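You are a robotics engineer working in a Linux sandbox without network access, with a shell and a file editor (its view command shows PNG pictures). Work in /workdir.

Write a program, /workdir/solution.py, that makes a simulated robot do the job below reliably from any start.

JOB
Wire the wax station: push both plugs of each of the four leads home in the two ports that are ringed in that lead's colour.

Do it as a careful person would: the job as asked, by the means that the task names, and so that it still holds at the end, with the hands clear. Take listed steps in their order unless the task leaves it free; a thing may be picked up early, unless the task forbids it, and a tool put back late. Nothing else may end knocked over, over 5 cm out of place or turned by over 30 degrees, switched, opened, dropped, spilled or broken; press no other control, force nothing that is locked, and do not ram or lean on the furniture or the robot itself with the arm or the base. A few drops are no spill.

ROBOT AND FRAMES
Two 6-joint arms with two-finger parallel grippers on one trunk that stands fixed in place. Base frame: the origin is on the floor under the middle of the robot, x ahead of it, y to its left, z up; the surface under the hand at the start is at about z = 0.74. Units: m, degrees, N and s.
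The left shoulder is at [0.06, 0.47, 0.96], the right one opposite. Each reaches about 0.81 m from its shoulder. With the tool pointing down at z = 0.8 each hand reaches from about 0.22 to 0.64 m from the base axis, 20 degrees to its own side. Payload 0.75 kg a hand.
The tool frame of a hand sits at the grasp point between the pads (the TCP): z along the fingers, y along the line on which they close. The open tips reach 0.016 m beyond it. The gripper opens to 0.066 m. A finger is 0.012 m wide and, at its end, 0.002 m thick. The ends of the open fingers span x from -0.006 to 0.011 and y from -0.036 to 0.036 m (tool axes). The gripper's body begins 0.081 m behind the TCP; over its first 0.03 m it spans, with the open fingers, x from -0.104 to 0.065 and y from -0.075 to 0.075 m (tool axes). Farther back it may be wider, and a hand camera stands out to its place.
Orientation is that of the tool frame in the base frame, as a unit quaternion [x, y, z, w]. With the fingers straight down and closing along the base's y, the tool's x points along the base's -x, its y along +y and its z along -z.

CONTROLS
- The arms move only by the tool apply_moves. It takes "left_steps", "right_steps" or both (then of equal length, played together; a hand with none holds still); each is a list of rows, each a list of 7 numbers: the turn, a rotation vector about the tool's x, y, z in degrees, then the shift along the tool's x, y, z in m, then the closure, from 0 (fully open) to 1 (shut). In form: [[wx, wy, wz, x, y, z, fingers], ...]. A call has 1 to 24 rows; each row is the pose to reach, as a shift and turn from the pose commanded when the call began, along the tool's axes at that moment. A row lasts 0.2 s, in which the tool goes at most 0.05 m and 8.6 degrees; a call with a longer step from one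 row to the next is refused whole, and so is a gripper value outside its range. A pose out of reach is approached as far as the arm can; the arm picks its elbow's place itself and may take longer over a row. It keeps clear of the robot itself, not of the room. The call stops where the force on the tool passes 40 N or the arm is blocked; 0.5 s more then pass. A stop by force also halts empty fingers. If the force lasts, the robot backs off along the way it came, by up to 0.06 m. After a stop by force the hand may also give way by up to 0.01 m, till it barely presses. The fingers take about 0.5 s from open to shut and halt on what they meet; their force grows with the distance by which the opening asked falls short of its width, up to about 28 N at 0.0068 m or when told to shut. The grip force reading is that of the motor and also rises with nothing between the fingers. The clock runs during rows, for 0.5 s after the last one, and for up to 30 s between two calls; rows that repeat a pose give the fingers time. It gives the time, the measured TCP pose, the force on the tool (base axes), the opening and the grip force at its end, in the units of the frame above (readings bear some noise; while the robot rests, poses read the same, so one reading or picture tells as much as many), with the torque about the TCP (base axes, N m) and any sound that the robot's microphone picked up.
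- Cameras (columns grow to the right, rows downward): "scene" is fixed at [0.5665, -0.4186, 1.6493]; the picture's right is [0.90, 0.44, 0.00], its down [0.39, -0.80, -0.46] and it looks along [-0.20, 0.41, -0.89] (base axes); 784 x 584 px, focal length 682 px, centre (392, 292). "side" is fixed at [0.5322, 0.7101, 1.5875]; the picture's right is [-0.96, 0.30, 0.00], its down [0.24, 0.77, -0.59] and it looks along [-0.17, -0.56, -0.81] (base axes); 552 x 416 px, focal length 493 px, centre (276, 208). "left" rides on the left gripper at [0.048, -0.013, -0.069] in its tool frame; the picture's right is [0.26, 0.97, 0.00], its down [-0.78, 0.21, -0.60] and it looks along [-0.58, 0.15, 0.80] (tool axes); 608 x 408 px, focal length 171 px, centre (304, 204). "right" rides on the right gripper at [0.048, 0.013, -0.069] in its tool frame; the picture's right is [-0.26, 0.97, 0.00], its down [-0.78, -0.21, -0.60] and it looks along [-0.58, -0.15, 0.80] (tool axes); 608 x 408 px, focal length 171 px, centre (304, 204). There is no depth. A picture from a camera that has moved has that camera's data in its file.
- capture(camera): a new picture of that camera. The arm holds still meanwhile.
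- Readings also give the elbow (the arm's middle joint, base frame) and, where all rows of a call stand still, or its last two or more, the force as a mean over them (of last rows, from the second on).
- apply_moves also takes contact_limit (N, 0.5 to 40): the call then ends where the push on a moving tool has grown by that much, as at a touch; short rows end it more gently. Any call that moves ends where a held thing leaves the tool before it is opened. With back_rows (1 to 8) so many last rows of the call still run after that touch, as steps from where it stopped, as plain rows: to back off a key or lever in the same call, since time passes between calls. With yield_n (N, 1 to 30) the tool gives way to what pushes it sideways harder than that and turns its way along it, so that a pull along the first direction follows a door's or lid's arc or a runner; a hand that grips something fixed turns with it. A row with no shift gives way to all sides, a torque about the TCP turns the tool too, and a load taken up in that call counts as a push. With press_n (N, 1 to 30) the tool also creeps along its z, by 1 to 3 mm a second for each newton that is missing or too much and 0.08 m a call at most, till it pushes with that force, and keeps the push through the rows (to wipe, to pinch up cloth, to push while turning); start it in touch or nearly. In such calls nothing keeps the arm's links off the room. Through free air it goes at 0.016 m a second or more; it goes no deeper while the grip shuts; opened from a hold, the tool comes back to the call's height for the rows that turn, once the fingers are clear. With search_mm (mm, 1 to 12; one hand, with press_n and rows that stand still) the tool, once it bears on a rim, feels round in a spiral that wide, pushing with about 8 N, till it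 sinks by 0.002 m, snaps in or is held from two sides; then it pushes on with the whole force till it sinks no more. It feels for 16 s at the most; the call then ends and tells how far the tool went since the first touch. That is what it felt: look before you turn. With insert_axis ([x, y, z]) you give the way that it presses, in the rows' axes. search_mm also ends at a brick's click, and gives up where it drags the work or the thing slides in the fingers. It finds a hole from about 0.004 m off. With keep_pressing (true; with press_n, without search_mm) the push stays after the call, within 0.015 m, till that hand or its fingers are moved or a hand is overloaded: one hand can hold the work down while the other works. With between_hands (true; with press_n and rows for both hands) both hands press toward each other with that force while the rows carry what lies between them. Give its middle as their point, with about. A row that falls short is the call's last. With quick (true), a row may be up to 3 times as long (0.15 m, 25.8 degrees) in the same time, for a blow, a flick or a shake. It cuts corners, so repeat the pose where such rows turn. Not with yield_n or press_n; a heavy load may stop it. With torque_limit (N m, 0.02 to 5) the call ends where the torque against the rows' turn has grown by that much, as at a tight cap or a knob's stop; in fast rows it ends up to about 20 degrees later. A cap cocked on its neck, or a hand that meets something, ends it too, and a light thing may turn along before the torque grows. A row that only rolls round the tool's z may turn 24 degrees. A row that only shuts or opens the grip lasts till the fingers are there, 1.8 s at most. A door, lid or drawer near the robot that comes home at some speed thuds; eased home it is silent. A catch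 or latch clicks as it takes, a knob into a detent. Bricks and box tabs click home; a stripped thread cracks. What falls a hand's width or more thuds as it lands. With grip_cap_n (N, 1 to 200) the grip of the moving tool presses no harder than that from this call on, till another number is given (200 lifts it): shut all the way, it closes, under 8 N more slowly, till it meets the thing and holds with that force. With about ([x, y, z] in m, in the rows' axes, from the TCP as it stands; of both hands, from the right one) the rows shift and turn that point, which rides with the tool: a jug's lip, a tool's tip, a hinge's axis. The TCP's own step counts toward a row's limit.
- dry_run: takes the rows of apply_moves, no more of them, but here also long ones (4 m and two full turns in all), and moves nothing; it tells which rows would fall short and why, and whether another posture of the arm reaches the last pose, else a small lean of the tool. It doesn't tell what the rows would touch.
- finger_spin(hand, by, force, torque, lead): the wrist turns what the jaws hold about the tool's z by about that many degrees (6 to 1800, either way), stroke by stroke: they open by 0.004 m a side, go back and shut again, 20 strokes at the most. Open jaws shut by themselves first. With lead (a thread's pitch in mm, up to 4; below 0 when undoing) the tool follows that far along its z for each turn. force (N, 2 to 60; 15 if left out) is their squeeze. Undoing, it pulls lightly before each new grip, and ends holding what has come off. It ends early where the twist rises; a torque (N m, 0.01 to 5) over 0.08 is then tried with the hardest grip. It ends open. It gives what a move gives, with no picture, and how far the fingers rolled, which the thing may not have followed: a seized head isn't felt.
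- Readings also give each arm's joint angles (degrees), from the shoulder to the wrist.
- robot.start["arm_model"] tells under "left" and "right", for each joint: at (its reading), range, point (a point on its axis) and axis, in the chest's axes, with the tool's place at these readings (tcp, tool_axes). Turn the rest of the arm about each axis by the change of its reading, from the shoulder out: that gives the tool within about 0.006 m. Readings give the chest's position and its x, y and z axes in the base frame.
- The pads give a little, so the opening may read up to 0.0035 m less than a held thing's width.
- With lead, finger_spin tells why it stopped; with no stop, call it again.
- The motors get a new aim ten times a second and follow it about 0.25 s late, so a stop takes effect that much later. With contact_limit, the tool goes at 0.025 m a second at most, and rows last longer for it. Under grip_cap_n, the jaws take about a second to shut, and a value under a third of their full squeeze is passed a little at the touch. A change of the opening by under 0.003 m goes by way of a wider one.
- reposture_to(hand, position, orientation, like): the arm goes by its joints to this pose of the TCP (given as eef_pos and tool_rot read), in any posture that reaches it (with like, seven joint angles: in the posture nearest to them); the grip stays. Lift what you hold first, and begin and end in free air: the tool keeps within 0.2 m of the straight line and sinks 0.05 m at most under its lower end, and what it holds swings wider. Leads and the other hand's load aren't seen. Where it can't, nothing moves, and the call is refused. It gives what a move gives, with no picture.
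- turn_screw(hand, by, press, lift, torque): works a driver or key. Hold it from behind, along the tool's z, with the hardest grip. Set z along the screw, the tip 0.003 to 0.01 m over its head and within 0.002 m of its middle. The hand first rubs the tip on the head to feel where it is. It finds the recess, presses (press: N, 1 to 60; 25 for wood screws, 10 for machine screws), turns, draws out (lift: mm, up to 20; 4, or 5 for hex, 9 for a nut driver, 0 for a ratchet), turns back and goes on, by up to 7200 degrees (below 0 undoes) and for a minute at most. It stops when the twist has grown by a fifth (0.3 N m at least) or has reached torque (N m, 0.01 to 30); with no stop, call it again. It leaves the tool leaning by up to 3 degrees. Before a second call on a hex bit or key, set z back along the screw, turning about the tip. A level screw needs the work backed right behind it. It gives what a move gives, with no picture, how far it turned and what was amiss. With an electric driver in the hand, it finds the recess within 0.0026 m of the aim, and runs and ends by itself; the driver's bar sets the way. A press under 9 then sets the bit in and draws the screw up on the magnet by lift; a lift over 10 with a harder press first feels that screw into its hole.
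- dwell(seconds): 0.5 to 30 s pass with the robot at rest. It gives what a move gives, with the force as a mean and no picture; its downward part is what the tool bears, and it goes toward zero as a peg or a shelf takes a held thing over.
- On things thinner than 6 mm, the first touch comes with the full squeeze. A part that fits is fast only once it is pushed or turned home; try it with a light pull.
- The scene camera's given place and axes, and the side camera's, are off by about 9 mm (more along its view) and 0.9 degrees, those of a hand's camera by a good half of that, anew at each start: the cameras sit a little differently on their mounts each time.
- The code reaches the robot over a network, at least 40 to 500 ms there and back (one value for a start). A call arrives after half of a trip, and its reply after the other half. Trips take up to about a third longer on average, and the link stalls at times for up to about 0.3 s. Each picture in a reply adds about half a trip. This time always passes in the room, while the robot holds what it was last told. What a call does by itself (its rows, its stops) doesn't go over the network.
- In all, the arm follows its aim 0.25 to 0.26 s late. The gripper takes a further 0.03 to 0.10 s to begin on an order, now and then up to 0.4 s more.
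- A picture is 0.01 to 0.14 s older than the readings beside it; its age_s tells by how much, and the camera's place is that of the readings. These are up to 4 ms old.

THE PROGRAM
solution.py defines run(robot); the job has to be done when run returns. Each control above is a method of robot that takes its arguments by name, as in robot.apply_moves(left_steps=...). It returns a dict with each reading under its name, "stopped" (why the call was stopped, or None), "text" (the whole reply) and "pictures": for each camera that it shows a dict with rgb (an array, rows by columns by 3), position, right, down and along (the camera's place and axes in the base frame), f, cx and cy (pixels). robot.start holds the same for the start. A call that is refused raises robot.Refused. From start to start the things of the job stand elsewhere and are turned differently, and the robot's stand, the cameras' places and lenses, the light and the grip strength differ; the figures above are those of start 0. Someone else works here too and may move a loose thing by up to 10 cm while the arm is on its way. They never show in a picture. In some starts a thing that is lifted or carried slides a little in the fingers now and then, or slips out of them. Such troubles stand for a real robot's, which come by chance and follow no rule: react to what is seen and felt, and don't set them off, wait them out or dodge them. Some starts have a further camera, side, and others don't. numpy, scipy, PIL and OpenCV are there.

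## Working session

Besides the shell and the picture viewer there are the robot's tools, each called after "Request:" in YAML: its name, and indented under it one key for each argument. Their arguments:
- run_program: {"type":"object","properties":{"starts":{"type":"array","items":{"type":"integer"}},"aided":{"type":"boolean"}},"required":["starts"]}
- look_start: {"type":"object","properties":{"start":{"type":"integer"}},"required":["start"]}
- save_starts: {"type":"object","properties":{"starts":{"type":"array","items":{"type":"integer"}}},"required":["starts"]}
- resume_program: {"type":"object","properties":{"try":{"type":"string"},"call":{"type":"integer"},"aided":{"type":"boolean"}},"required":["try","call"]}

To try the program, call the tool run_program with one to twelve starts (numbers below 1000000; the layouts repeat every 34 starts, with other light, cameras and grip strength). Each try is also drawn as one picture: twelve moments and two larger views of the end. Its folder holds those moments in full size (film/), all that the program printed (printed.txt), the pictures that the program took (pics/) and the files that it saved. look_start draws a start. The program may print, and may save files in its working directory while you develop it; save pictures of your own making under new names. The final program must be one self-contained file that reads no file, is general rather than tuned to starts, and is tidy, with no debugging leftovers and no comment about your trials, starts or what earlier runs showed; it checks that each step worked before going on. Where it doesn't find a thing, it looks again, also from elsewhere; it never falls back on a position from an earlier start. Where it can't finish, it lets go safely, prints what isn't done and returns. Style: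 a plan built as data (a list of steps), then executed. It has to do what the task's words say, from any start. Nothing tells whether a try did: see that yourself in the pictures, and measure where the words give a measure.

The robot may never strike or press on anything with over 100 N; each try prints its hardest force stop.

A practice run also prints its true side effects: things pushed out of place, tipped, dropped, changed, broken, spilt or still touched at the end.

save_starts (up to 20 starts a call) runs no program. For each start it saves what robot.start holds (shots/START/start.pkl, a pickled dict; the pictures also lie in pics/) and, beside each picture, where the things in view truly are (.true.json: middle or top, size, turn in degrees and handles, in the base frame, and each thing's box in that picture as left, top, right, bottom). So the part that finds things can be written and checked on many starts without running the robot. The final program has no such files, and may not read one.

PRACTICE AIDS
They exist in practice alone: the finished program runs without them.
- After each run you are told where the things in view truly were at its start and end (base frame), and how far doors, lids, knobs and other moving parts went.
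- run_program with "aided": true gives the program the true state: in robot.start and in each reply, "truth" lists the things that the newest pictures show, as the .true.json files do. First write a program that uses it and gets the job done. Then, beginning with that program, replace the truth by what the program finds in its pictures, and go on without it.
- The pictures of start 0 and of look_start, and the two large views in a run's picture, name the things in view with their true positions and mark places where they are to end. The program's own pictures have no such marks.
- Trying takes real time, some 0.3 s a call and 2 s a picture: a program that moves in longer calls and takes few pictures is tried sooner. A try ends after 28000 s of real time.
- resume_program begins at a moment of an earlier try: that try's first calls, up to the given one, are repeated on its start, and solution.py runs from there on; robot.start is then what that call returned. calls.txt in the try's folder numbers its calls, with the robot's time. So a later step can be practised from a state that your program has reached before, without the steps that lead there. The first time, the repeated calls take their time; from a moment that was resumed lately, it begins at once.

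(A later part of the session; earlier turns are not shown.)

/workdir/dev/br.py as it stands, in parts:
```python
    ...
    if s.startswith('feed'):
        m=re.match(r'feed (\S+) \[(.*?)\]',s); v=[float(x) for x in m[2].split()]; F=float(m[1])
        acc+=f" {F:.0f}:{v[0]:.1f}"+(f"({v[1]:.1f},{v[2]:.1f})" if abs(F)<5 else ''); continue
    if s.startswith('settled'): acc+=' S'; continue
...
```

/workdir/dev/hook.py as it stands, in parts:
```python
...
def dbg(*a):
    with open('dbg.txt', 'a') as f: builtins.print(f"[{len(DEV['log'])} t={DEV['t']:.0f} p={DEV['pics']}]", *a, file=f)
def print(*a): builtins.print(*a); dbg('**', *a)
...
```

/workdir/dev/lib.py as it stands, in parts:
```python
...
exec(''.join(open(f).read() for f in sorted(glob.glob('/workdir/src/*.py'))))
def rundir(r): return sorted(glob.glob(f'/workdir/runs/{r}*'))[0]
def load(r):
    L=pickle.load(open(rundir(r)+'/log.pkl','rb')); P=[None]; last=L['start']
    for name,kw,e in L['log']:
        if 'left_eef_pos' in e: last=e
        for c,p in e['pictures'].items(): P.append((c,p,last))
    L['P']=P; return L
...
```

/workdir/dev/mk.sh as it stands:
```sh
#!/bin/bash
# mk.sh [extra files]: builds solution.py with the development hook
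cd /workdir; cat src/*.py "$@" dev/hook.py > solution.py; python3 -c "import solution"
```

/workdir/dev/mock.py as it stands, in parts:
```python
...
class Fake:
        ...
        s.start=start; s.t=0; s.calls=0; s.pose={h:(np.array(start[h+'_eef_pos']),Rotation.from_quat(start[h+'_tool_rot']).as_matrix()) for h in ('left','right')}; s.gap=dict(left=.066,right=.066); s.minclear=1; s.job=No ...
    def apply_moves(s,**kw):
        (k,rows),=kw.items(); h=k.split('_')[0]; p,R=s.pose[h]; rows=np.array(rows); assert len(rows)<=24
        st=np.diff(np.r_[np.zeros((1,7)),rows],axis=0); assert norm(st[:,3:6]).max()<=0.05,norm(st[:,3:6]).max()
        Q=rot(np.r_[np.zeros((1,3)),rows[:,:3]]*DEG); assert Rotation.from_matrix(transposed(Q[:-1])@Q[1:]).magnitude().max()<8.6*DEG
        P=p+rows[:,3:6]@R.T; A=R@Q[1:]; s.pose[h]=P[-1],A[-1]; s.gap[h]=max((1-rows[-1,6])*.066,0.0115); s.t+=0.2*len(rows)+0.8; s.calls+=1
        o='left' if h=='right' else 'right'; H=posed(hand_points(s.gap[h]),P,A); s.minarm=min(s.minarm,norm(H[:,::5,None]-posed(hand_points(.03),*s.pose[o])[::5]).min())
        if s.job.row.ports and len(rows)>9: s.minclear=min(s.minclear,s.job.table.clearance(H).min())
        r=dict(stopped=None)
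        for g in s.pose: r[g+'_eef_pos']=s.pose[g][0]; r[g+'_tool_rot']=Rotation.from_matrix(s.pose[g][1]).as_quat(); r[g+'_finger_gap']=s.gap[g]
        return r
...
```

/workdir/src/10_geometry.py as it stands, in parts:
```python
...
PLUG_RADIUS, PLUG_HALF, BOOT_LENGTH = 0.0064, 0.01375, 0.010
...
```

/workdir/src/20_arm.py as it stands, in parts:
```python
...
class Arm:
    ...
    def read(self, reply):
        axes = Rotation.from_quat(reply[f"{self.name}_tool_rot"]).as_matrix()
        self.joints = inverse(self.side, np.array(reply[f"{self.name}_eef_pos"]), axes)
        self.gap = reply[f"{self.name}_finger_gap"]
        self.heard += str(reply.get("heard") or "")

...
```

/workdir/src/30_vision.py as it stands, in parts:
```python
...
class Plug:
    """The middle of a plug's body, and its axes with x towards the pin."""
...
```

```bash
cd /workdir && sed -i 's/    def apply_moves(s,\*\*kw):/    def apply_moves(s,contact_limit=None,**kw):/' dev/mock.py && (python3 dev/mock.py 1 2 3 6 > /tmp/m1.txt 2>&1 & python3 dev/mock.py 13 21 28 29 > /tmp/m2.txt 2>&1; wait) ; cut -c1-330 /tmp/m1.txt /tmp/m2.txt
```

```text
1 home 8 left 0 fx 0.52 t 469 calls 159 cpu 35.2 clear 0.0085 arms 0.20 bR/5 tow[ 0.26 -0.43  0.82][-0.05 -0.13] bR/35 yL/20 tow[0.26 0.53 0.82][-0.04  0.13] yL-8/5 gR/0 gL15/0 rL/0 rL8/-25
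2 home 8 left 0 fx 0.50 t 473 calls 159 cpu 24.8 clear 0.0085 arms 0.14 rL/10 tow[0.26 0.59 0.92][-0.05  0.12] rL/-5 yL15/0 yL/5 bL/-30 bR-8/-5 gL/-20 gR-15/-15
3 home 8 left 0 fx 0.56 t 498 calls 171 cpu 45.6 clear 0.0085 arms 0.27 rL/10 tow[0.26 0.45 0.82][-0.06  0.13] rL/-20 bR15/0 bR-15/0 yL*/ tow[0.26 0.44 0.82][-0.07  0.13] [0.38 0.38]90 yL8/-5 yL/5 gL/-30 gR/-15
6 home 8 left 0 fx 0.52 t 500 calls 170 cpu 36.2 clear 0.0085 arms 0.16 gR/20 gL/15 yR15/0 tow[ 0.26 -0.26  0.82][-0.05 -0.13] yL/-35 rL/-25 rL*/ [ 0.28 -0.1 ]-90 rR/-10 bR/30 bL/0
13 home 8 left 0 fx 0.56 t 472 calls 159 cpu 38.9 clear 0.0085 arms 0.16 gR15/0 gL/0 bR/5 bR/35 yL/15 tow[0.26 0.47 0.82][-0.05  0.13] yL/0 rL8/0 rL/-25
21 home 8 left 0 fx 0.55 t 466 calls 157 cpu 19.7 clear 0.0085 arms 0.25 bR/0 bL/-25 yL/10 tow[0.26 0.51 0.82][-0.05  0.13] yL/0 gL8/-10 gR/-5 rL/15 rL/0
28 home 8 left 0 fx 0.56 t 546 calls 190 cpu 49.9 clear 0.0085 arms 0.14 yL*/ [0.28 0.1 ]90 yR/-5 yR*12/ [ 0.46 -0.44]-90 yR/-15 bR/10 bL/-5 rL*/ [0.28 0.1 ]90 rR/0 rR15/20 gR/0 gL8/0
29 home 8 left 0 fx 0.52 t 461 calls 157 cpu 24.3 clear 0.0085 arms 0.20 yL/10 tow[0.29 0.58 0.82][-0.05  0.13] yL/0 rL/0 rL/15 bR/0 bL/-25 gL8/-10 gR-8/-10
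```

```bash
cd /workdir && dev/mk.sh && (nohup bash -c 'while true; do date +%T; free -m | sed -n 2p; ps -eo rss,pcpu,args --sort=-rss | head -4 | cut -c1-110; sleep 60; done' > /tmp/mon.txt 2>&1 &)
```

```text
(no output)
```

Request:
run_program:
  starts: [3,4,5,6,7,35]

```text
start 3: the program ran to its end; ended at 658 s after 298 calls; force stops 0; side effects: none; picture: runs/015_start3/film.png
truly, at the start (base frame, m): green lead middle [0.314, -0.097, 0.743]; green plug middle [0.324, 0.149, 0.746], turned 177.0 degrees; green plug middle [0.306, -0.342, 0.746], turned -2.0 degrees; red lead middle [0.483, 0.126, 0.743]; red plug middle [0.434, 0.367, 0.746], turned -175.0 degrees; red plug middle [0.529, -0.115, 0.746], turned 6.0 degrees; blue lead middle [0.471, -0.149, 0.743]; blue plug middle [0.438, 0.093, 0.746], turned -173.0 degrees; blue plug middle [0.509, -0.39, 0.746], turned 9.0 degrees; yellow lead middle [0.54, 0.12, 0.743]; yellow plug middle [0.533, 0.368, 0.746], turned 2.0 degrees; yellow plug middle [0.546, -0.128, 0.746], turned -178.0 degrees
truly, at the end (base frame, m): green lead middle [0.445, -0.239, 0.768]; green plug middle [0.545, -0.078, 0.786], turned 98.0 degrees; green plug middle [0.545, -0.4, 0.786], turned 81.0 degrees; red lead middle [0.454, 0.083, 0.759]; red plug middle [0.546, 0.25, 0.785], turned 88.0 degrees; red plug middle [0.545, -0.022, 0.785], turned 89.0 degrees; blue lead middle [0.455, -0.152, 0.764]; blue plug middle [0.545, -0.134, 0.786], turned -101.0 degrees; blue plug middle [0.545, -0.27, 0.786], turned 84.0 degrees; yellow lead middle [0.453, 0.049, 0.77]; yellow plug middle [0.547, 0.19, 0.785], turned -88.0 degrees; yellow plug middle [0.548, 0.034, 0.785], turned -90.0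 degrees
Red plug, left hand: seat it.
Red plug, left hand: seat it.
Yellow plug, left hand: seat it.
Yellow plug, left hand: seat it.
Blue plug, right hand: seat it.
Blue plug, left hand: lay it.
Blue plug, right hand: seat it.
Green plug, right hand: seat it.
Green plug, right hand: seat it.
Done: all eight plugs are home.

start 4: the program ran to its end; ended at 759 s after 396 calls; force stops 0; side effects: none; picture: runs/015_start4/film.png
truly, at the start (base frame, m): green lead middle [0.203, -0.085, 0.743]; green plug middle [0.209, 0.16, 0.746], turned 178.0 degrees; green plug middle [0.2, -0.331, 0.746], turned 0.0 degrees; red lead middle [0.389, 0.236, 0.743]; red plug middle [0.382, 0.482, 0.746], turned -179.0 degrees; red plug middle [0.399, -0.009, 0.746], turned 3.0 degrees; blue lead middle [0.323, -0.076, 0.743]; blue plug middle [0.322, 0.17, 0.747], turned -167.0 degrees; blue plug middle [0.324, -0.321, 0.746], turned 1.0 degrees; yellow lead middle [0.32, 0.098, 0.743]; yellow plug middle [0.382, 0.338, 0.746], turned -13.0 degrees; yellow plug middle [0.255, -0.141, 0.746], turned 165.0 degrees
truly, at the end (base frame, m): green lead middle [0.346, -0.144, 0.765]; green plug middle [0.446, 0.022, 0.785], turned -96.0 degrees; green plug middle [0.445, -0.3, 0.786], turned -75.0 degrees; red lead middle [0.358, 0.182, 0.764]; red plug middle [0.446, 0.35, 0.785], turned 92.0 degrees; red plug middle [0.445, 0.078, 0.785], turned 90.0 degrees; blue lead middle [0.343, -0.064, 0.758]; blue plug middle [0.445, -0.033, 0.786], turned -94.0 degrees; blue plug middle [0.446, -0.17, 0.785], turned -77.0 degrees; yellow lead middle [0.375, 0.142, 0.766]; yellow plug middle [0.448, 0.29, 0.785], turned -81.0 degrees; yellow plug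 middle [0.448, 0.134, 0.785], turned -89.0 degrees
Red plug, left hand: seat it.
Red plug, left hand: seat it.
Yellow plug, left hand: seat it.
Step 'seat' failed: the plug cannot be seated as it lies in the fingers.
Blue plug, right hand: seat it.
Blue plug, left hand: seat it.
Step 'grasp' failed: the fingers did not close on the plug alone.
Yellow plug, left hand: seat it.
Yellow plug, left hand: seat it.
Blue plug, left hand: seat it.
Green plug, left hand: seat it.
Green plug, right hand: lay it.
Green plug, right hand: seat it.
Step 'inspect' failed: a red plug is loose.
Red plug, left hand: seat it.
Done: all eight plugs are home.

start 5: the program ran to its end; ended at 556 s after 328 calls; force stops 0; side effects: none; picture: runs/015_start5/film.png
truly, at the start (base frame, m): green lead middle [0.34, 0.077, 0.743]; green plug middle [0.35, 0.323, 0.746], turned 178.0 degrees; green plug middle [0.335, -0.168, 0.746], turned 3.0 degrees; red lead middle [0.317, 0.214, 0.744]; red plug middle [0.247, 0.443, 0.746], turned -171.0 degrees; red plug middle [0.475, 0.05, 0.747], turned 54.0 degrees; blue lead middle [0.454, 0.037, 0.742]; blue plug middle [0.465, 0.282, 0.746], turned 174.0 degrees; blue plug middle [0.443, -0.209, 0.746], turned -1.0 degrees; yellow lead middle [0.429, 0.236, 0.743]; yellow plug middle [0.424, 0.484, 0.746], turned 1.0 degrees; yellow plug middle [0.432, -0.012, 0.746], turned -180.0 degrees
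truly, at the end (base frame, m): green lead middle [0.398, -0.142, 0.761]; green plug middle [0.496, 0.022, 0.785], turned -94.0 degrees; green plug middle [0.495, -0.3, 0.786], turned -37.0 degrees; red lead middle [0.388, 0.204, 0.757]; red plug middle [0.495, 0.35, 0.785], turned -91.0 degrees; red plug middle [0.496, 0.078, 0.785], turned -91.0 degrees; blue lead middle [0.451, -0.054, 0.759]; blue plug middle [0.495, -0.034, 0.786], turned -102.0 degrees; blue plug middle [0.496, -0.17, 0.786], turned -111.0 degrees; yellow lead middle [0.455, 0.21, 0.757]; yellow plug middle [0.498, 0.29, 0.785], turned -103.0 degrees; yellow plug middle [0.498, 0.134, 0.785], turned -91.0 degrees
Blue plug, left hand: seat it.
Blue plug, right hand: seat it.
Red plug, left hand: seat it.
Red plug, left hand: seat it.
Yellow plug, left hand: seat it.
Yellow plug, left hand: seat it.
Step 'seat' failed: the plug slipped out.
Step 'inspect' failed: a yellow plug is loose.
Yellow plug, left hand: seat it.
Green plug, left hand: seat it.
Green plug, right hand: seat it.
Done: all eight plugs are home.

start 6: the program ran to its end; ended at 754 s after 362 calls; force stops 0; side effects: none; picture: runs/015_start6/film.png
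truly, at the start (base frame, m): green lead middle [0.379, -0.064, 0.743]; green plug middle [0.438, 0.173, 0.746], turned -13.0 degrees; green plug middle [0.318, -0.3, 0.746], turned 170.0 degrees; red lead middle [0.381, 0.231, 0.743]; red plug middle [0.344, 0.473, 0.746], turned -172.0 degrees; red plug middle [0.42, -0.012, 0.747], turned 5.0 degrees; blue lead middle [0.366, -0.011, 0.742]; blue plug middle [0.375, 0.234, 0.746], turned 0.0 degrees; blue plug middle [0.357, -0.255, 0.746], turned -7.0 degrees; yellow lead middle [0.479, 0.078, 0.743]; yellow plug middle [0.484, 0.326, 0.746], turned -1.0 degrees; yellow plug middle [0.472, -0.17, 0.746], turned 178.0 degrees
truly, at the end (base frame, m): green lead middle [0.414, -0.118, 0.758]; green plug middle [0.496, 0.023, 0.785], turned -92.0 degrees; green plug middle [0.496, -0.299, 0.785], turned -93.0 degrees; red lead middle [0.385, 0.211, 0.76]; red plug middle [0.496, 0.35, 0.785], turned 87.0 degrees; red plug middle [0.496, 0.078, 0.785], turned -87.0 degrees; blue lead middle [0.382, -0.14, 0.764]; blue plug middle [0.495, -0.033, 0.785], turned -93.0 degrees; blue plug middle [0.495, -0.171, 0.785], turned 80.0 degrees; yellow lead middle [0.439, 0.185, 0.768]; yellow plug middle [0.498, 0.29, 0.785], turned -89.0 degrees; yellow plug middle [0.498, 0.134, 0.785], turned -90.0 degrees
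Green plug, left hand: seat it.
Green plug, right hand: seat it.
Blue plug, right hand: seat it.
Blue plug, left hand: lay it.
Blue plug, left hand: seat it.
Red plug, left hand: seat it.
Red plug, left hand: seat it.
Yellow plug, right hand: lay it.
Yellow plug, left hand: seat it.
Yellow plug, left hand: seat it.
Yellow plug, left hand: seat it.
Done: all eight plugs are home.

start 7: the program ran to its end; ended at 618 s after 287 calls; force stops 0; side effects: none; picture: runs/015_start7/film.png
truly, at the start (base frame, m): green lead middle [0.294, 0.015, 0.744]; green plug middle [0.263, 0.258, 0.746], turned 8.0 degrees; green plug middle [0.313, -0.23, 0.746], turned -177.0 degrees; red lead middle [0.302, 0.2, 0.742]; red plug middle [0.323, 0.434, 0.746], turned 19.0 degrees; red plug middle [0.281, -0.03, 0.746], turned -166.0 degrees; blue lead middle [0.418, -0.086, 0.742]; blue plug middle [0.481, 0.15, 0.746], turned 164.0 degrees; blue plug middle [0.359, -0.322, 0.746], turned -13.0 degrees; yellow lead middle [0.421, 0.081, 0.744]; yellow plug middle [0.396, 0.328, 0.746], turned -176.0 degrees; yellow plug middle [0.463, -0.162, 0.746], turned 13.0 degrees
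truly, at the end (base frame, m): green lead middle [0.423, -0.108, 0.774]; green plug middle [0.495, 0.023, 0.786], turned 100.0 degrees; green plug middle [0.496, -0.299, 0.785], turned 89.0 degrees; red lead middle [0.408, 0.177, 0.771]; red plug middle [0.496, 0.35, 0.785], turned 87.0 degrees; red plug middle [0.496, 0.078, 0.785], turned -154.0 degrees; blue lead middle [0.372, -0.112, 0.759]; blue plug middle [0.496, -0.034, 0.785], turned -87.0 degrees; blue plug middle [0.495, -0.17, 0.785], turned -44.0 degrees; yellow lead middle [0.373, 0.213, 0.762]; yellow plug middle [0.498, 0.29, 0.785], turned 90.0 degrees; yellow plug middle [0.498, 0.134, 0.785], turned 90.0 degrees
Blue plug, right hand: seat it.
Blue plug, right hand: seat it.
Yellow plug, left hand: seat it.
Yellow plug, left hand: seat it.
Red plug, left hand: seat it.
Red plug, left hand: seat it.
Green plug, left hand: seat it.
Green plug, right hand: seat it.
Done: all eight plugs are home.

start 35: the program ran to its end; ended at 601 s after 305 calls; force stops 0; side effects: none; picture: runs/015_start35/film.png
truly, at the start (base frame, m): green lead middle [0.286, -0.113, 0.743]; green plug middle [0.243, 0.129, 0.746], turned -170.0 degrees; green plug middle [0.33, -0.355, 0.746], turned 11.0 degrees; red lead middle [0.296, 0.093, 0.743]; red plug middle [0.27, 0.338, 0.746], turned -174.0 degrees; red plug middle [0.323, -0.151, 0.746], turned 7.0 degrees; blue lead middle [0.479, -0.104, 0.742]; blue plug middle [0.497, 0.141, 0.746], turned 173.0 degrees; blue plug middle [0.461, -0.349, 0.746], turned -3.0 degrees; yellow lead middle [0.437, 0.189, 0.743]; yellow plug middle [0.425, 0.436, 0.746], turned 3.0 degrees; yellow plug middle [0.448, -0.059, 0.746], turned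 -178.0 degrees
truly, at the end (base frame, m): green lead middle [0.395, -0.141, 0.767]; green plug middle [0.496, 0.022, 0.785], turned -92.0 degrees; red lead middle [0.384, 0.212, 0.763]; red plug middle [0.496, 0.35, 0.785], turned 92.0 degrees; red plug middle [0.496, 0.078, 0.785], turned -99.0 degrees; blue lead middle [0.381, -0.139, 0.76]; blue plug middle [0.496, -0.034, 0.784], turned -84.0 degrees; blue plug middle [0.496, -0.17, 0.785], turned 91.0 degrees; yellow lead middle [0.373, 0.202, 0.759]; yellow plug middle [0.498, 0.29, 0.785], turned -91.0 degrees; yellow plug middle [0.498, 0.134, 0.785], turned 91.0 degrees
Yellow plug, left hand: seat it.
Step 'grasp' failed: the fingers did not close on the plug alone.
Yellow plug, left hand: seat it.
Yellow plug, left hand: seat it.
Blue plug, right hand: seat it.
Blue plug, right hand: seat it.
Green plug, left hand: seat it.
Green plug, right hand: seat it.
Red plug, left hand: seat it.
Red plug, left hand: seat it.
Done: all eight plugs are home.
```

```bash
cd /workdir; grep -h END runs/015*/dbg.txt; tail -12 /tmp/mon.txt; sed -n 30,41p /tmp/mon.txt; python3 dev/br.py 015_start4 33 1000 | cut -c1-300
```

```text
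[298 t=658 p=59] END real 1211 cpu 118
[305 t=601 p=61] END real 1092 cpu 110
[396 t=759 p=83] END real 1510 cpu 149
[328 t=556 p=59] END real 1031 cpu 82
[362 t=754 p=71] END real 1481 cpu 141
[287 t=618 p=56] END real 1224 cpu 88
21:40:39
Mem:            3987         698        3264          13         248        3288
  RSS %CPU COMMAND
21:41:39
Mem:            3987         350        3569          13         290        3636
  RSS %CPU COMMAND
21:19:38
Mem:            3987        1234        2678          13         294        2752
  RSS %CPU COMMAND
21:20:38
Mem:            3987        1238        2695          13         273        2748
  RSS %CPU COMMAND
[33 t60 p16] red [457.9 357.9 783.5] 0.8 4
[33 t60 p16] yellow [458.7 297.9 783.7] 0.8 4
[33 t60 p16] yellow [460.9 141.7 784.2] 0.8 7
[33 t60 p16] red [461.6 85.5 784.4] 0.8 7
[33 t60 p16] green [462.4 29.4 784.7] 0.8 7
[33 t60 p16] blue [463.2 -26.6 784.9] 0.8 7
[33 t60 p16] blue [465.5 -162.7 785.3] 1.0 4
[33 t60 p16] green [467.9 -292.9 785.4] 0.9 3
[33 t60 p16] [-0. 0.2 0.3 3.1 0.6 -0.3] [-0.6 -3.7 -1.5] [-0. 0.1 0.]
[33 t60 p16] [0.3 -0.1 -0. 1.7 -3. -1.2] [-3.1 -0.3 -2.5] [-0. 0.4 -0.]
[50 t112 p24] PLAN  b[333, -318, 745]-89 y[260, -136, 745]-104 g[207, -330, 745]-90 r[402, -3, 745]-87 y[380, 342, 745]77 g[208, 165, 745]90 b[323, 176, 745]92 r[378, 489, 745]92
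[50 t112 p24] MOVE cost 0.07 r[378, 489, 745]92 port y 0.358 hold [1.2 0. 12.8] tilt 30 roll 0 gap 0.024 seat 15 tail None crowd 0.00
      left hand: seat it.
      p25 fit [0.6 0.7 -0.9] p-2.5 y1.0 s0.96 S down [0.6 0.4 2.7] gap 11.7
      p26 fit [0.4 -0.2 0.3] p3.2 y0.5 s0.61 ring[-0.4 -0.3] S 0:-17.8(-1.0,0.1) 0:-14.9(0.3,-0.1) 0:-11.4(-1.2,-0.4) 0:-9.9(-0.7,-0.6) 4:-9.4(0.2,-0.3) 8:-8.5 12:-7.4 16:-4.7 20:-4.2 24:-2.0 SNAP 28:0.3 28:0.5 ring[-0.2 -0.2]
      p27 fit [0.9 0.4 0.3] p-2.5 y-0.7 s0.54 (review)
[80 t170 p28] PLAN  r[408, -34, 745]-83 b[322, 179, 745]91 b[333, -318, 745]-89? y[260, -136, 745]-104? g[207, -330, 745]-90? y[380, 342, 745]77? g[208, 165, 745]90?
[80 t170 p28] MOVE cost 0.86 r[408, -34, 745]-83 port y 0.086 hold [1.6 0. 14.1] tilt 22 roll 15 gap 0.024 seat 0 tail None crowd 0.00
      left hand: seat it.
      p29 fit [-0.2 -0.3 1.4] p-0.7 y0.8 s0.97 S down [-0.9 -0.7 2.8] gap 11.4
      p30 fit [0.1 -0.3 -0.2] p1.3 y0.0 s0.71 ring[0 0.] S 0:-18.3(0.6,-0.0) 0:-15.4(-0.3,-0.1) 0:-11.6(0.2,-0.2) 0:-9.5(0.1,-0.4) 4:-8.8(0.1,-0.3) 8:-6.9 12:-5.7 16:-4.5 SNAP 20:-0.6 20:-0.1 ring[0 0.4]
      p31 fit [0.9 0.3 0.2] p-2.2 y-0.5 s0.61 (review)
[107 t219 p32] PLAN  y[261, -136, 745]-104 b[322, 179, 745]91? b[333, -318, 745]-89? g[207, -330, 745]-90? y[380, 342, 745]77? g[208, 165, 745]90?
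[107 t219 p32] MOVE cost 0.50 y[261, -136, 745]-104 port y 0.142 hold [1.2 0. 12.8] tilt 30 roll 0 gap 0.024 seat 0 tail None crowd 0.00
      left hand: seat it.
      p33 fit [0.2 -0.9 1.5] p0.4 y0.2 s0.97 S down [0.7 -1.7 4.1] gap 11.4
      p34 fit [-0.6 -0.2 0.6] p0.8 y0.7 s0.82 ring[0.1 0.2] S 0:-21.3(1.1,0.0) 0:-19.3(0.2,-0.4) 0:-15.0(-0.6,0.5) 0:-13.6(0.2,-0.3) 4:-11.5(0.1,0.5) 8:-9.5 12:-6.7 16:-6.3 20:-4.9 24:-4.7 28:-4.2 32:-2.5 BLK 36:-0.3 BLK 36:5.2 -0:4.8(0.2,4.7) -0:4.8(0.5,4.9) -6:-11.0 -12:-37.7
      p35 fit [-9.3 -0.2 -3.1] p-1.2 y0.0 s0.92 ring[0.1 0.]
[138 t271 p35] ** Step 'seat' failed: the plug cannot be seated as it lies in the fingers.
      down [2.9 -1.9 1.3] (review)
[146 t291 p36] PLAN  b[332, -316, 745]-89 b[322, 179, 745]91? g[207, -330, 745]-90? y[380, 342, 745]77? g[208, 165, 745]90? y[360, 40, 745]-90?
[146 t291 p36] MOVE cost 0.00 b[332, -316, 745]-89 port y -0.162 hold [1.2 0. 12.8] tilt 30 roll 0 gap 0.024 seat 0 tail None crowd 0.00
      right hand: seat it.
      p37 fit [1.4 -0.3 1.2] p-0.0 y-0.4 s0.95 S down [1.2 0.7 1.7] gap 11.8
      p38 fit [0.1 0.3 -0.2] p1.1 y-0.3 s0.70 ring[0.3 0.3] S 0:-17.7(-0.7,0.1) 0:-14.6(0.7,0.8) 0:-11.7(-0.6,1.3) 0:-9.0(0.1,0.6) 4:-7.2(-0.3,0.6) 8:-6.0 12:-4.7 16:-2.7 SNAP 20:1.1 20:1.3 ring[0.3 0.7]
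      p39 fit [1. -0.1 0.2] p-1.7 y0.2 s0.72 (review)
[174 t343 p40] PLAN  y[376, 351, 744]90 b[282, 170, 746]109 g[207, -330, 745]-90? g[208, 165, 745]90?
[180 t358 p43] PLAN  y[438, -41, 744]-38 y[376, 351, 744]91 b[283, 176, 753]108 g[207, -330, 745]-90? g[208, 165, 745]90?
[180 t358 p43] MOVE cost 2.75 b[283, 176, 753]108 port y -0.026 hold [2.2 0. 14.6] tilt 30 roll 15 gap 0.024 seat -15 tail None crowd 0.14
      left hand: seat it.
      p44 fit [-9.8 0.7 -3.2] p-1.6 y0.1 s0.75 S down [0.6 -0.2 1.] gap 2.3
[186 t376 p44] ** Step 'grasp' failed: the fingers did not close on the plug alone.
      (review) (review)
[193 t397 p46] PLAN  y[438, -39, 745]-37 y[376, 350, 745]83 g[207, -330, 745]-90? g[208, 165, 745]90? b[285, 167, 750]108?
[193 t397 p46] MOVE cost 0.88 y[438, -39, 745]-37 port y 0.143 hold [-1.4 0. 14.3] tilt 30 roll 0 gap 0.024 seat 0 tail None crowd 0.00
      left hand: seat it.
      p47 fit [-0.3 0.1 1.4] p-1.2 y-0.1 s0.95 S down [2.2 -1.7 1.8] gap 11.7
      p48 fit [-0.5 -0.1 0.3] p1.2 y-0.0 s0.70 ring[0 0.2] S 0:-22.9(1.9,-0.3) 0:-19.0(1.1,0.8) 0:-16.1(0.3,-0.1) 0:-12.6(-0.1,0.6) 4:-10.8(-0.3,0.8) 8:-9.7 12:-7.9 16:-5.3 SNAP 20:-1.0 20:0.1 ring[-0.1 0.6]
      p49 fit [0.5 0. 0.3] p-1.0 y0.2 s0.71 (review)
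[221 t448 p50] PLAN  y[374, 355, 745]76 g[207, -330, 745]-90? g[208, 165, 745]90? b[285, 167, 750]108?
[221 t448 p50] MOVE cost 3.00 y[374, 355, 745]76 port y 0.299 hold [1.7 0. 13.8] tilt 30 roll -8 gap 0.024 seat 10 tail None crowd 0.24
      left hand: seat it.
      p51 fit [0.3 0.1 -0.5] p-1.9 y-0.1 s0.98 S down [4. -0.1 3.7] gap 12.6
      p52 fit [-0.5 0.1 -0.2] p0.9 y-0.3 s0.74 ring[0.1 -0.1] S 0:-22.2(1.8,-0.6) 0:-17.6(1.4,-0.4) 0:-16.9(0.8,-0.6) 0:-14.6(0.2,-1.3) 4:-13.8(-0.7,-1.0) 8:-11.6 12:-8.3 16:-6.1 SNAP 20:-2.2 20:-1.2 ring[-0.2 0.3]
      p53 fit [0.2 -0.6 -0.] p-0.6 y1.8 s0.73 (review)
[249 t500 p54] PLAN  g[208, 166, 745]90 b[256, 192, 745]114 g[207, -330, 745]-90?
[249 t500 p54] MOVE cost 1.26 b[256, 192, 745]114 port y -0.026 hold [2.2 0. 14.6] tilt 30 roll 15 gap 0.024 seat -15 tail None crowd 0.00
      left hand: seat it.
      p55 fit [0.4 0. 0.7] p-1.7 y0.2 s0.93 S down [0.9 0.6 4.] gap 11.8
      p56 fit [-0.2 -0. 0.6] p2.4 y0.0 s0.66 ring[0 0.1] S 0:-17.7(0.1,-0.7) 0:-15.8(-0.1,-0.0) 0:-11.5(0.3,0.5) 0:-9.2(0.0,0.2) 4:-6.7(0.0,0.2) 8:-5.7 12:-4.8 16:-3.6 SNAP 20:0.6 20:0.8 ring[0.2 0.5]
      p57 fit [1. 0.7 0.1] p-1.8 y-1.8 s0.63 (review)
[276 t549 p58] PLAN  g[209, 166, 744]90 g[207, -330, 745]-90?
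[276 t549 p58] MOVE cost 2.04 g[209, 166, 744]90 port y 0.030 hold [1.6 0. 14.1] tilt 22 roll 15 gap 0.024 seat 0 tail g[207, -330, 745]-90? crowd 0.00
      left hand: seat it.
      p59 fit [1.2 0.8 0.8] p-0.4 y-0.3 s0.96 S down [1.5 0.8 5.1] gap 11.9
      p60 fit [-0.9 -0.1 0.5] p-0.1 y0.7 s0.66 ring[-0.1 -0.2] S 0:-19.0(-0.9,0.2) 0:-15.3(-0.0,-1.1) 0:-12.7(-0.4,-0.9) 0:-9.1(-0.0,-0.2) 4:-8.0(0.2,-0.3) 8:-5.6 12:-4.3 16:-3.4 SNAP 20:0.7 20:0.9 ring[0.2 0.4]
      p61 fit [1. 0.2 0.2] p-1.5 y0.0 s0.60 (review)
[303 t603 p62] PLAN  g[215, -229, 744]-48
[303 t603 p62] MOVE cost 2.33 g[215, -229, 744]-48 port y -0.293 hold [0.9 0. 11.9] tilt -5 roll -12 gap 0.019 seat None tail None crowd 0.00
      right hand: lay it.
      p63 fit [-0.6 -0.8 0.9] p-0.0 y-0.4 s0.90 S down [1.2 2. 2.9] gap 11.9 down [3.6 1.9 2.4] (review)
[316 t630 p64] PLAN  g[365, -284, 744]-52
[316 t630 p64] MOVE cost 0.02 g[365, -284, 744]-52 port y -0.293 hold [1.2 0. 12.8] tilt 30 roll 0 gap 0.024 seat -5 tail None crowd 0.00
      right hand: seat it.
      p65 fit [1.2 -0.6 1.1] p-0.1 y-0.3 s0.95 S down [0.4 0.9 2.4] gap 11.6
      p66 fit [0.7 0.2 0.7] p1.9 y0.1 s0.59 ring[0.6 0.4] S 0:-18.3(-0.3,0.1) 0:-15.3(-0.5,-0.5) 0:-11.9(0.0,0.1) 0:-9.1(0.2,0.4) 4:-7.7(0.3,0.2) 8:-7.0 12:-5.7 16:-4.0 20:-2.9 24:-2.3 28:-0.0 SNAP 32:1.4 32:1.7 ring[0.6 0.5]
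      p67 fit [0.5 0.1 0.2] p-0.7 y-0.5 s0.74
[344 t672 p67] PLAN 
      ring[0.1 0.4]
      p68 fit [0.7 -0.1 0.2] p-0.7 y0.0 s0.75 ring[0 0.2]
      p69 fit [1. 0.7 0.2] p-1.4 y-2.4 s0.74 ring[-0.1 0.3]
      p70 fit [0.6 0.2 0.2] p-1.8 y-0.0 s0.60 ring[0.1 0.5]
      p71 fit [-0.2 0.5 0.2] p-0.8 y-1.4 s0.75 ring[-0.2 0.3]
      p72 fit [0.4 -0.3 0.2] p-0.7 y0.8 s0.81 ring[-0.3 0.2]
      p73 fit [0.3 -0.5 0.1] p-0.0 y1.4 s0.78 ring[-0.4 0.1]
      p74 fit [-2.1 -1. -0.] p0.6 y3.3 s0.75
[359 t699 p74] ** Step 'inspect' failed: a red plug is loose.
[359 t699 p74] PLAN 
[359 t699 p74] MOVE cost 0.00 r[444, 358, 783]1 port y 0.359 hold [1.2 0. 12.8] tilt 30 roll 15 gap 0.024 seat 15 tail None crowd 0.00
      left hand: seat it. ring[-0.4 -0.2]
      p75 fit [-2.2 -1.1 -0.] p1.0 y3.1 s0.76 S down [0.1 -0.4 0.3] gap 12.0 4:-2.6(-0.7,0.1) 8:-1.4 12:-1.0 16:-0.2 20:-0.1 24:0.0 28:0.4 32:0.6 36:1.7 36:2.3 ring[-0.3 0.]
      p76 fit [0.7 0.1 0.2] p-2.1 y0.7 s0.59
[380 t728 p76] PLAN 
      ring[-0.2 0.1]
      p77 fit [0.1 -0.5 0.1] p-0.2 y1.5 s0.77 ring[-0.1 0.4]
      p78 fit [0.4 -0.3 0.2] p-0.6 y0.9 s0.80 ring[-0.1 0.5]
      p79 fit [-0.4 0.5 0.3] p-0.4 y-1.0 s0.78 ring[-0.1 0.]
      p80 fit [0.6 0.2 0.2] p-1.6 y0.0 s0.59 ring[0.1 0.2]
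      p81 fit [1.1 0.6 0.2] p-1.3 y-2.4 s0.78 ring[0.3 0.7]
      p82 fit [0.7 -0. 0.2] p-0.9 y-0.1 s0.78 ring[0.5 0.5]
      p83 fit [0.5 0.1 0.3] p-0.6 y-0.0 s0.76
[395 t756 p83] PLAN 
[396 t759 p83] ** Done: all eight plugs are home.
[396 t759 p83] END real 1510 cpu 149
     
```

View /workdir/runs/015_start35/film.png

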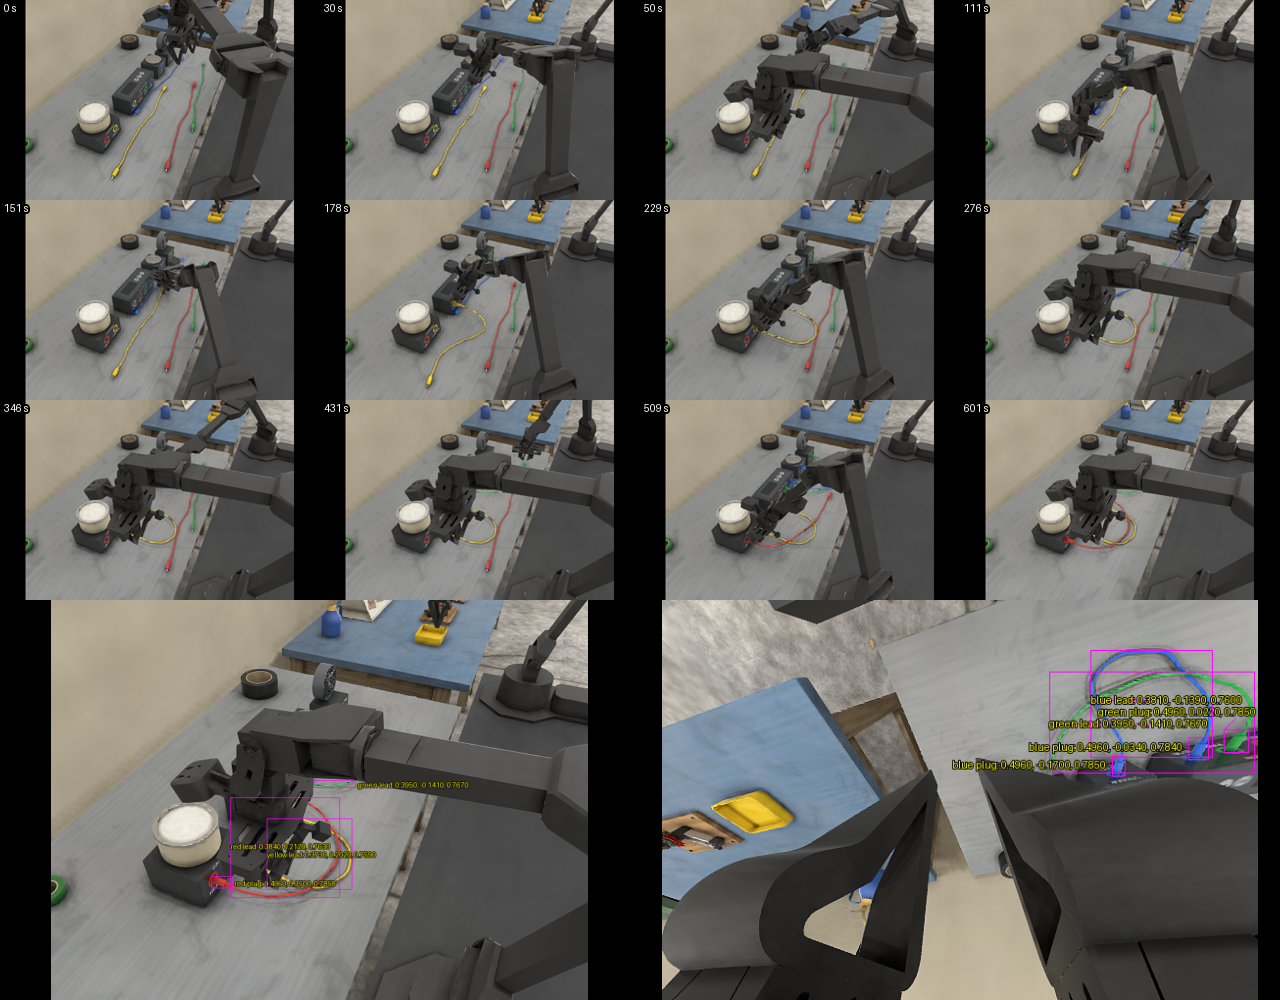

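```bash
cd /workdir && cat > dev/pr.py <<'EOF'
"""pr.py runs: press sequences and inspection depths"""
import sys,re,glob,collections
for r in sys.argv[1:]:
  for d in sorted(glob.glob(f'/workdir/runs/{r}*')):
    cur=None; seq=''; lat=''
    print('==',d.split('/')[-1])
    for l in open(d+'/dbg.txt'):
        s=re.sub(r'^\[.*?\] +','',l.strip()); s=re.sub(r' +',' ',s).replace('[ ','[').replace(' ]',']')
        if s.startswith('** ') and 'plug, ' in s: cur=s[3]+s.split(', ')[1][0].upper()
        if s.startswith('feed'):
            m=re.match(r'feed (\S+) \[(.*?)\]',s); v=[float(x) for x in m[2].split()]; F=float(m[1])
            if m[1] in('0.0','0'): seq=f'{cur} {v[0]:.1f}({v[1]:.1f},{v[2]:.1f})'
            elif F>0: seq+=f' {v[0]:.1f}'; lat=f'{F:.0f}N ({v[1]:.1f},{v[2]:.1f})'
        elif s.startswith('HEARD'): seq+=' '+s[6:].upper()
        elif s.startswith('STOP'): seq+=' B' if 'blocked' in s else ' STOP'
        elif s.startswith(('ring','** Step')) and lat: print(seq,'|',lat); seq=cur+' '; lat=''
        if s.startswith('** Step'): print('     ',s)
EOF
python3 dev/pr.py 015
```

```text
== 015_start3
RL -9.3(1.0,0.8) -8.7 -8.4 -6.9 -6.0 SNAP -2.1 -1.5 | 20N (1.0,0.8)
RL -9.6(0.1,-1.3) -9.3 -8.7 -7.1 -5.5 -2.4 B SNAP -1.0 B -0.8 | 24N (1.9,2.7)
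YL -12.8(0.3,0.2) -11.3 -10.4 -7.4 -6.0 -2.9 SNAP -0.7 -0.5 | 24N (0.9,1.1)
YL -13.3(0.3,0.1) -11.9 -10.0 -7.7 -5.8 -3.6 SNAP -0.5 -0.5 | 24N (0.8,0.8)
BR -10.2(-1.1,0.6) -9.1 -8.2 -6.7 -5.5 -2.8 SNAP -0.7 0.2 | 24N (0.2,5.8)
BR -10.1(-1.2,-0.4) -9.2 -7.7 -6.1 -4.5 SNAP -1.6 -0.7 | 20N (0.6,3.3)
GR -9.0(-1.1,-0.2) -8.4 -7.2 -4.9 -4.1 -1.6 SNAP -0.1 0.1 | 24N (-0.5,2.5)
GR -10.1(-0.0,1.4) -8.7 -8.0 -7.0 -6.5 -5.2 -3.3 SNAP -1.0 -0.8 | 28N (0.8,3.3)
== 015_start35
      ** Step 'grasp' failed: the fingers did not close on the plug alone.
YL -12.8(0.8,-1.1) -11.4 -9.0 -6.1 -4.3 -2.0 SNAP 0.2 0.2 | 24N (0.3,0.8)
YL -12.8(0.3,-0.0) -11.9 -10.6 -9.3 -6.4 -4.6 SNAP -0.5 0.3 | 24N (0.2,1.4)
BR -10.3(-0.4,-0.4) -10.0 -9.4 -9.1 | 12N (-0.7,0.4)
BR -9.4(-0.4,0.3) -9.0 -8.5 -6.6 -5.9 SNAP -2.6 -1.9 | 20N (-1.0,1.5)
BR -10.3(-0.3,-0.3) -8.9 -8.6 -7.2 -6.2 SNAP -2.0 -1.7 | 20N (-0.8,-0.7)
GL -8.4(0.7,0.1) -7.1 -6.5 -5.1 -4.1 SNAP 0.1 0.4 | 20N (0.3,0.7)
GR -9.3(0.0,0.3) -8.8 -8.0 -6.5 -5.3 -3.0 SNAP -0.9 -0.8 | 24N (-0.6,0.2)
RL -9.7(0.2,-0.7) -7.6 -6.8 -6.5 -5.3 -3.7 SNAP -0.6 0.5 | 24N (0.1,0.2)
RL -8.9(0.9,0.3) -8.3 -7.5 -5.9 -4.5 SNAP -1.7 -0.5 | 20N (0.1,0.3)
== 015_start4
RL -9.9(-0.7,-0.6) -9.4 -8.5 -7.4 -4.7 -4.2 -2.0 SNAP 0.3 0.5 | 28N (0.2,1.1)
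RL -9.5(0.1,-0.4) -8.8 -6.9 -5.7 -4.5 SNAP -0.6 -0.1 | 20N (0.5,1.4)
YL -13.6(0.2,-0.3) -11.5 -9.5 -6.7 -6.3 -4.9 -4.7 -4.2 -2.5 B -0.3 B 5.2 | 36N (0.3,4.8)
      ** Step 'seat' failed: the plug cannot be seated as it lies in the fingers.
BR -9.0(0.1,0.6) -7.2 -6.0 -4.7 -2.7 SNAP 1.1 1.3 | 20N (0.7,0.4)
      ** Step 'grasp' failed: the fingers did not close on the plug alone.
YL -12.6(-0.1,0.6) -10.8 -9.7 -7.9 -5.3 SNAP -1.0 0.1 | 20N (0.3,0.4)
YL -14.6(0.2,-1.3) -13.8 -11.6 -8.3 -6.1 SNAP -2.2 -1.2 | 20N (-0.7,2.2)
BL -9.2(0.0,0.2) -6.7 -5.7 -4.8 -3.6 SNAP 0.6 0.8 | 20N (1.6,0.9)
GL -9.1(-0.0,-0.2) -8.0 -5.6 -4.3 -3.4 SNAP 0.7 0.9 | 20N (1.0,0.1)
GR -9.1(0.2,0.4) -7.7 -7.0 -5.7 -4.0 -2.9 -2.3 -0.0 SNAP 1.4 1.7 | 32N (1.2,2.6)
      ** Step 'inspect' failed: a red plug is loose.
GR  -2.6 -1.4 -1.0 -0.2 -0.1 0.0 0.4 0.6 1.7 2.3 | 36N (-0.2,1.2)
== 015_start5
BL -9.1(0.3,1.2) -7.1 -6.0 -3.5 -3.0 -1.9 B -0.5 | 24N (2.5,4.7)
BL -9.4(0.9,-0.2) -7.3 -5.9 -3.9 -2.9 SNAP 1.0 1.6 | 20N (-0.3,2.3)
BR -9.1(0.8,-1.1) -8.0 -7.6 -6.2 -4.6 SNAP -0.7 -0.5 | 20N (0.8,0.8)
RL -9.0(0.2,-0.6) -7.8 -6.2 -4.7 -2.5 SNAP 0.6 0.7 | 20N (-1.5,0.3)
RL -9.7(0.0,-0.6) -8.2 -7.0 -5.1 -3.9 -2.6 -0.4 SNAP 1.6 4.0 | 28N (-1.5,3.7)
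YL -12.9(-0.5,-0.2) -10.6 -9.7 -8.6 -5.2 -3.0 -2.5 SNAP 1.2 1.4 | 28N (-0.8,0.3)
YL -13.0(0.3,-0.9) -10.9 -9.9 -6.4 -5.4 -4.9 -3.7 -2.0 0.3 B 8.6 | 36N (1.4,9.6)
      ** Step 'seat' failed: the plug slipped out.
      ** Step 'inspect' failed: a yellow plug is loose.
YL -12.8(-0.3,0.1) -10.9 -9.9 -8.8 -5.1 -3.0 SNAP 0.8 1.0 | 24N (-1.0,0.7)
GL -9.0(-0.3,-0.2) -6.8 -5.5 -3.5 -3.1 -2.6 SNAP 1.4 B 1.3 | 24N (0.5,0.2)
GR -9.6(1.1,-0.7) -9.3 -8.9 -6.8 -5.5 -4.3 -2.3 SNAP -0.2 -0.0 | 28N (1.6,1.3)
== 015_start6
GL -9.8(-0.6,-0.3) -8.0 -7.7 -6.7 -3.8 SNAP -1.4 -1.3 | 20N (0.2,-0.1)
GR -9.4(-0.2,-0.5) -6.8 -6.2 -4.3 -3.1 -0.7 SNAP 1.3 1.4 | 24N (-0.8,1.6)
BR -8.2(-1.0,-0.2) -7.3 -5.3 -2.8 -2.4 SNAP 0.5 1.7 | 20N (-1.5,-0.4)
BL -9.8(-0.1,0.6) -8.9 -8.1 -7.1 -5.6 SNAP -2.4 -1.1 | 20N (0.7,1.1)
RL -9.4(-0.8,0.1) -8.7 -8.0 -6.4 -5.3 -2.5 SNAP -0.1 0.1 | 24N (-0.7,0.2)
RL -10.6(-0.6,0.7) -10.0 -8.5 -7.4 -6.9 SNAP -1.9 -1.6 | 20N (0.0,1.7)
YL -14.3(0.1,-1.1) -13.8 -13.1 -11.9 -9.3 -7.4 -5.9 SNAP -1.8 -1.5 | 28N (0.8,0.7)
YL -13.0(0.2,-1.1) -12.7 -12.0 -10.8 -8.3 -6.2 SNAP -2.7 -1.4 | 24N (0.4,1.7)
YL -13.3(-0.1,-0.7) -11.6 -10.6 -7.6 -6.7 -4.9 SNAP -1.9 -0.7 | 24N (-0.2,1.3)
== 015_start7
BR -9.2(-0.6,-0.2) -8.4 -7.6 -6.6 -5.8 -3.9 -1.2 SNAP 0.4 0.5 | 28N (0.7,0.9)
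BR -9.4(0.7,-0.7) -7.8 -6.7 -6.0 -4.4 SNAP 0.1 0.4 | 20N (0.9,-0.4)
YL -12.5(-1.0,0.7) -12.1 -10.1 -9.2 -6.6 -4.1 SNAP 0.3 0.5 | 24N (-1.2,1.0)
YL -13.5(-0.4,1.0) -12.6 -11.9 -10.4 -7.4 -5.0 SNAP -1.1 -0.9 | 24N (-1.0,1.2)
RL -10.1(-0.7,0.5) -9.4 -7.4 -6.0 -4.4 SNAP -0.7 -0.4 | 20N (-1.1,0.5)
RL -9.6(-0.6,0.4) -8.3 -7.4 -5.9 -5.2 SNAP -1.7 -0.3 | 20N (-0.6,0.4)
GL -9.2(-1.0,0.8) -8.5 -7.1 -6.2 -4.9 -3.8 -1.4 B SNAP 0.1 B 0.2 | 28N (-0.1,3.5)
GR -9.8(-0.2,0.7) -8.1 -7.7 -6.3 -5.2 -3.7 -1.2 SNAP 0.7 0.8 | 28N (1.2,0.0)
```

```bash
cd /workdir && cat > dev/ins.py <<'EOF'
exec(open('/workdir/dev/lib.py').read())
for r in sys.argv[1:]:
  for d in sorted(glob.glob(f'/workdir/runs/{r}*')):
    L=pickle.load(open(d+'/log.pkl','rb')); out={}
    for f in L['fits']:
        g=Plug('',*f['guess']); 
        if f['multi'] and abs(g.axes[2,2]-1)<1e-9 and g.centre[2]>0.775:
            p=Plug('',*f['fit']); front=p.centre+PLUG_HALF*p.axes[:,0]; dep=(front-g.centre)@g.axes[:,0]-PLUG_HALF-0.001
            out.setdefault((f['colour'][0],round(g.centre[1]*12)),[]).append(f"{dep*1000:.1f}/{f['share']:.1f}")
    print(d.split('/')[-1],' | '.join(k[0]+' '+' '.join(v) for k,v in out.items()))
EOF
python3 dev/ins.py 015
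```

```text
015_start3 r -0.6/0.7 -0.9/0.7 | r 0.1/0.7 -0.5/0.8 | y 0.1/0.8 -1.2/0.8 | y -0.4/0.9 -0.4/0.8 | b -0.7/0.8 -1.1/0.8 | b 0.3/0.7 0.1/0.7 | g 0.0/0.8 -0.0/0.8 | g -0.1/0.7
015_start35 y -0.5/0.9 -0.5/0.8 | y -0.3/0.8 -0.4/0.8 | b -0.5/0.7 -0.7/0.7 | b -0.9/0.8 -0.9/0.8 | g -0.2/0.8 -0.5/0.8 | g -0.6/0.7 -0.7/0.6 | r -0.3/0.8 -0.4/0.8 | r -0.9/0.8
015_start4 r -0.1/0.5 -3.1/0.8 -3.3/0.8 -0.3/0.6 | r -0.1/0.6 -1.2/0.7 -1.4/0.8 | b 0.0/0.7 -0.3/0.7 -0.3/0.8 | y -0.5/0.7 -0.6/0.8 -0.6/0.8 | y -0.8/0.7 -0.7/0.8 -0.9/0.8 | b 0.0/0.6 -0.0/0.7 0.1/0.8 | g 0.0/0.6 -0.4/0.6 -0.4/0.6 | g -0.5/0.7 -0.5/0.8
015_start5 b 0.1/0.6 0.1/0.7 | b -0.2/0.7 -0.2/0.7 | r -0.5/0.8 -0.5/0.7 | r -0.6/0.8 -0.9/0.8 | y -0.2/0.8 -0.2/0.8 | y -5.0/0.8 -4.9/0.8 -0.2/0.8 0.1/0.8 | g -0.2/0.7 -0.5/0.7 | g -0.1/0.7
015_start6 g -1.2/0.8 -0.5/0.8 | g 0.4/0.8 -0.0/0.8 | b 0.2/0.9 -0.6/0.8 | b -0.6/0.9 -0.7/0.9 | r -0.4/0.7 -0.4/0.8 | r -0.2/0.8 -0.4/0.8 | y -0.4/0.8 -0.3/0.8 -0.3/0.6 -0.5/0.7 | y -0.2/0.8
015_start7 b 0.2/0.7 -0.3/0.8 | b -0.1/0.8 -0.2/0.8 | y -0.1/0.8 -0.4/0.8 | y -0.4/0.8 -0.4/0.9 | r -0.5/0.8 -0.7/0.8 | r -0.2/0.8 -0.3/0.8 | g 0.2/0.8 -0.2/0.8 | g -0.3/0.7
```

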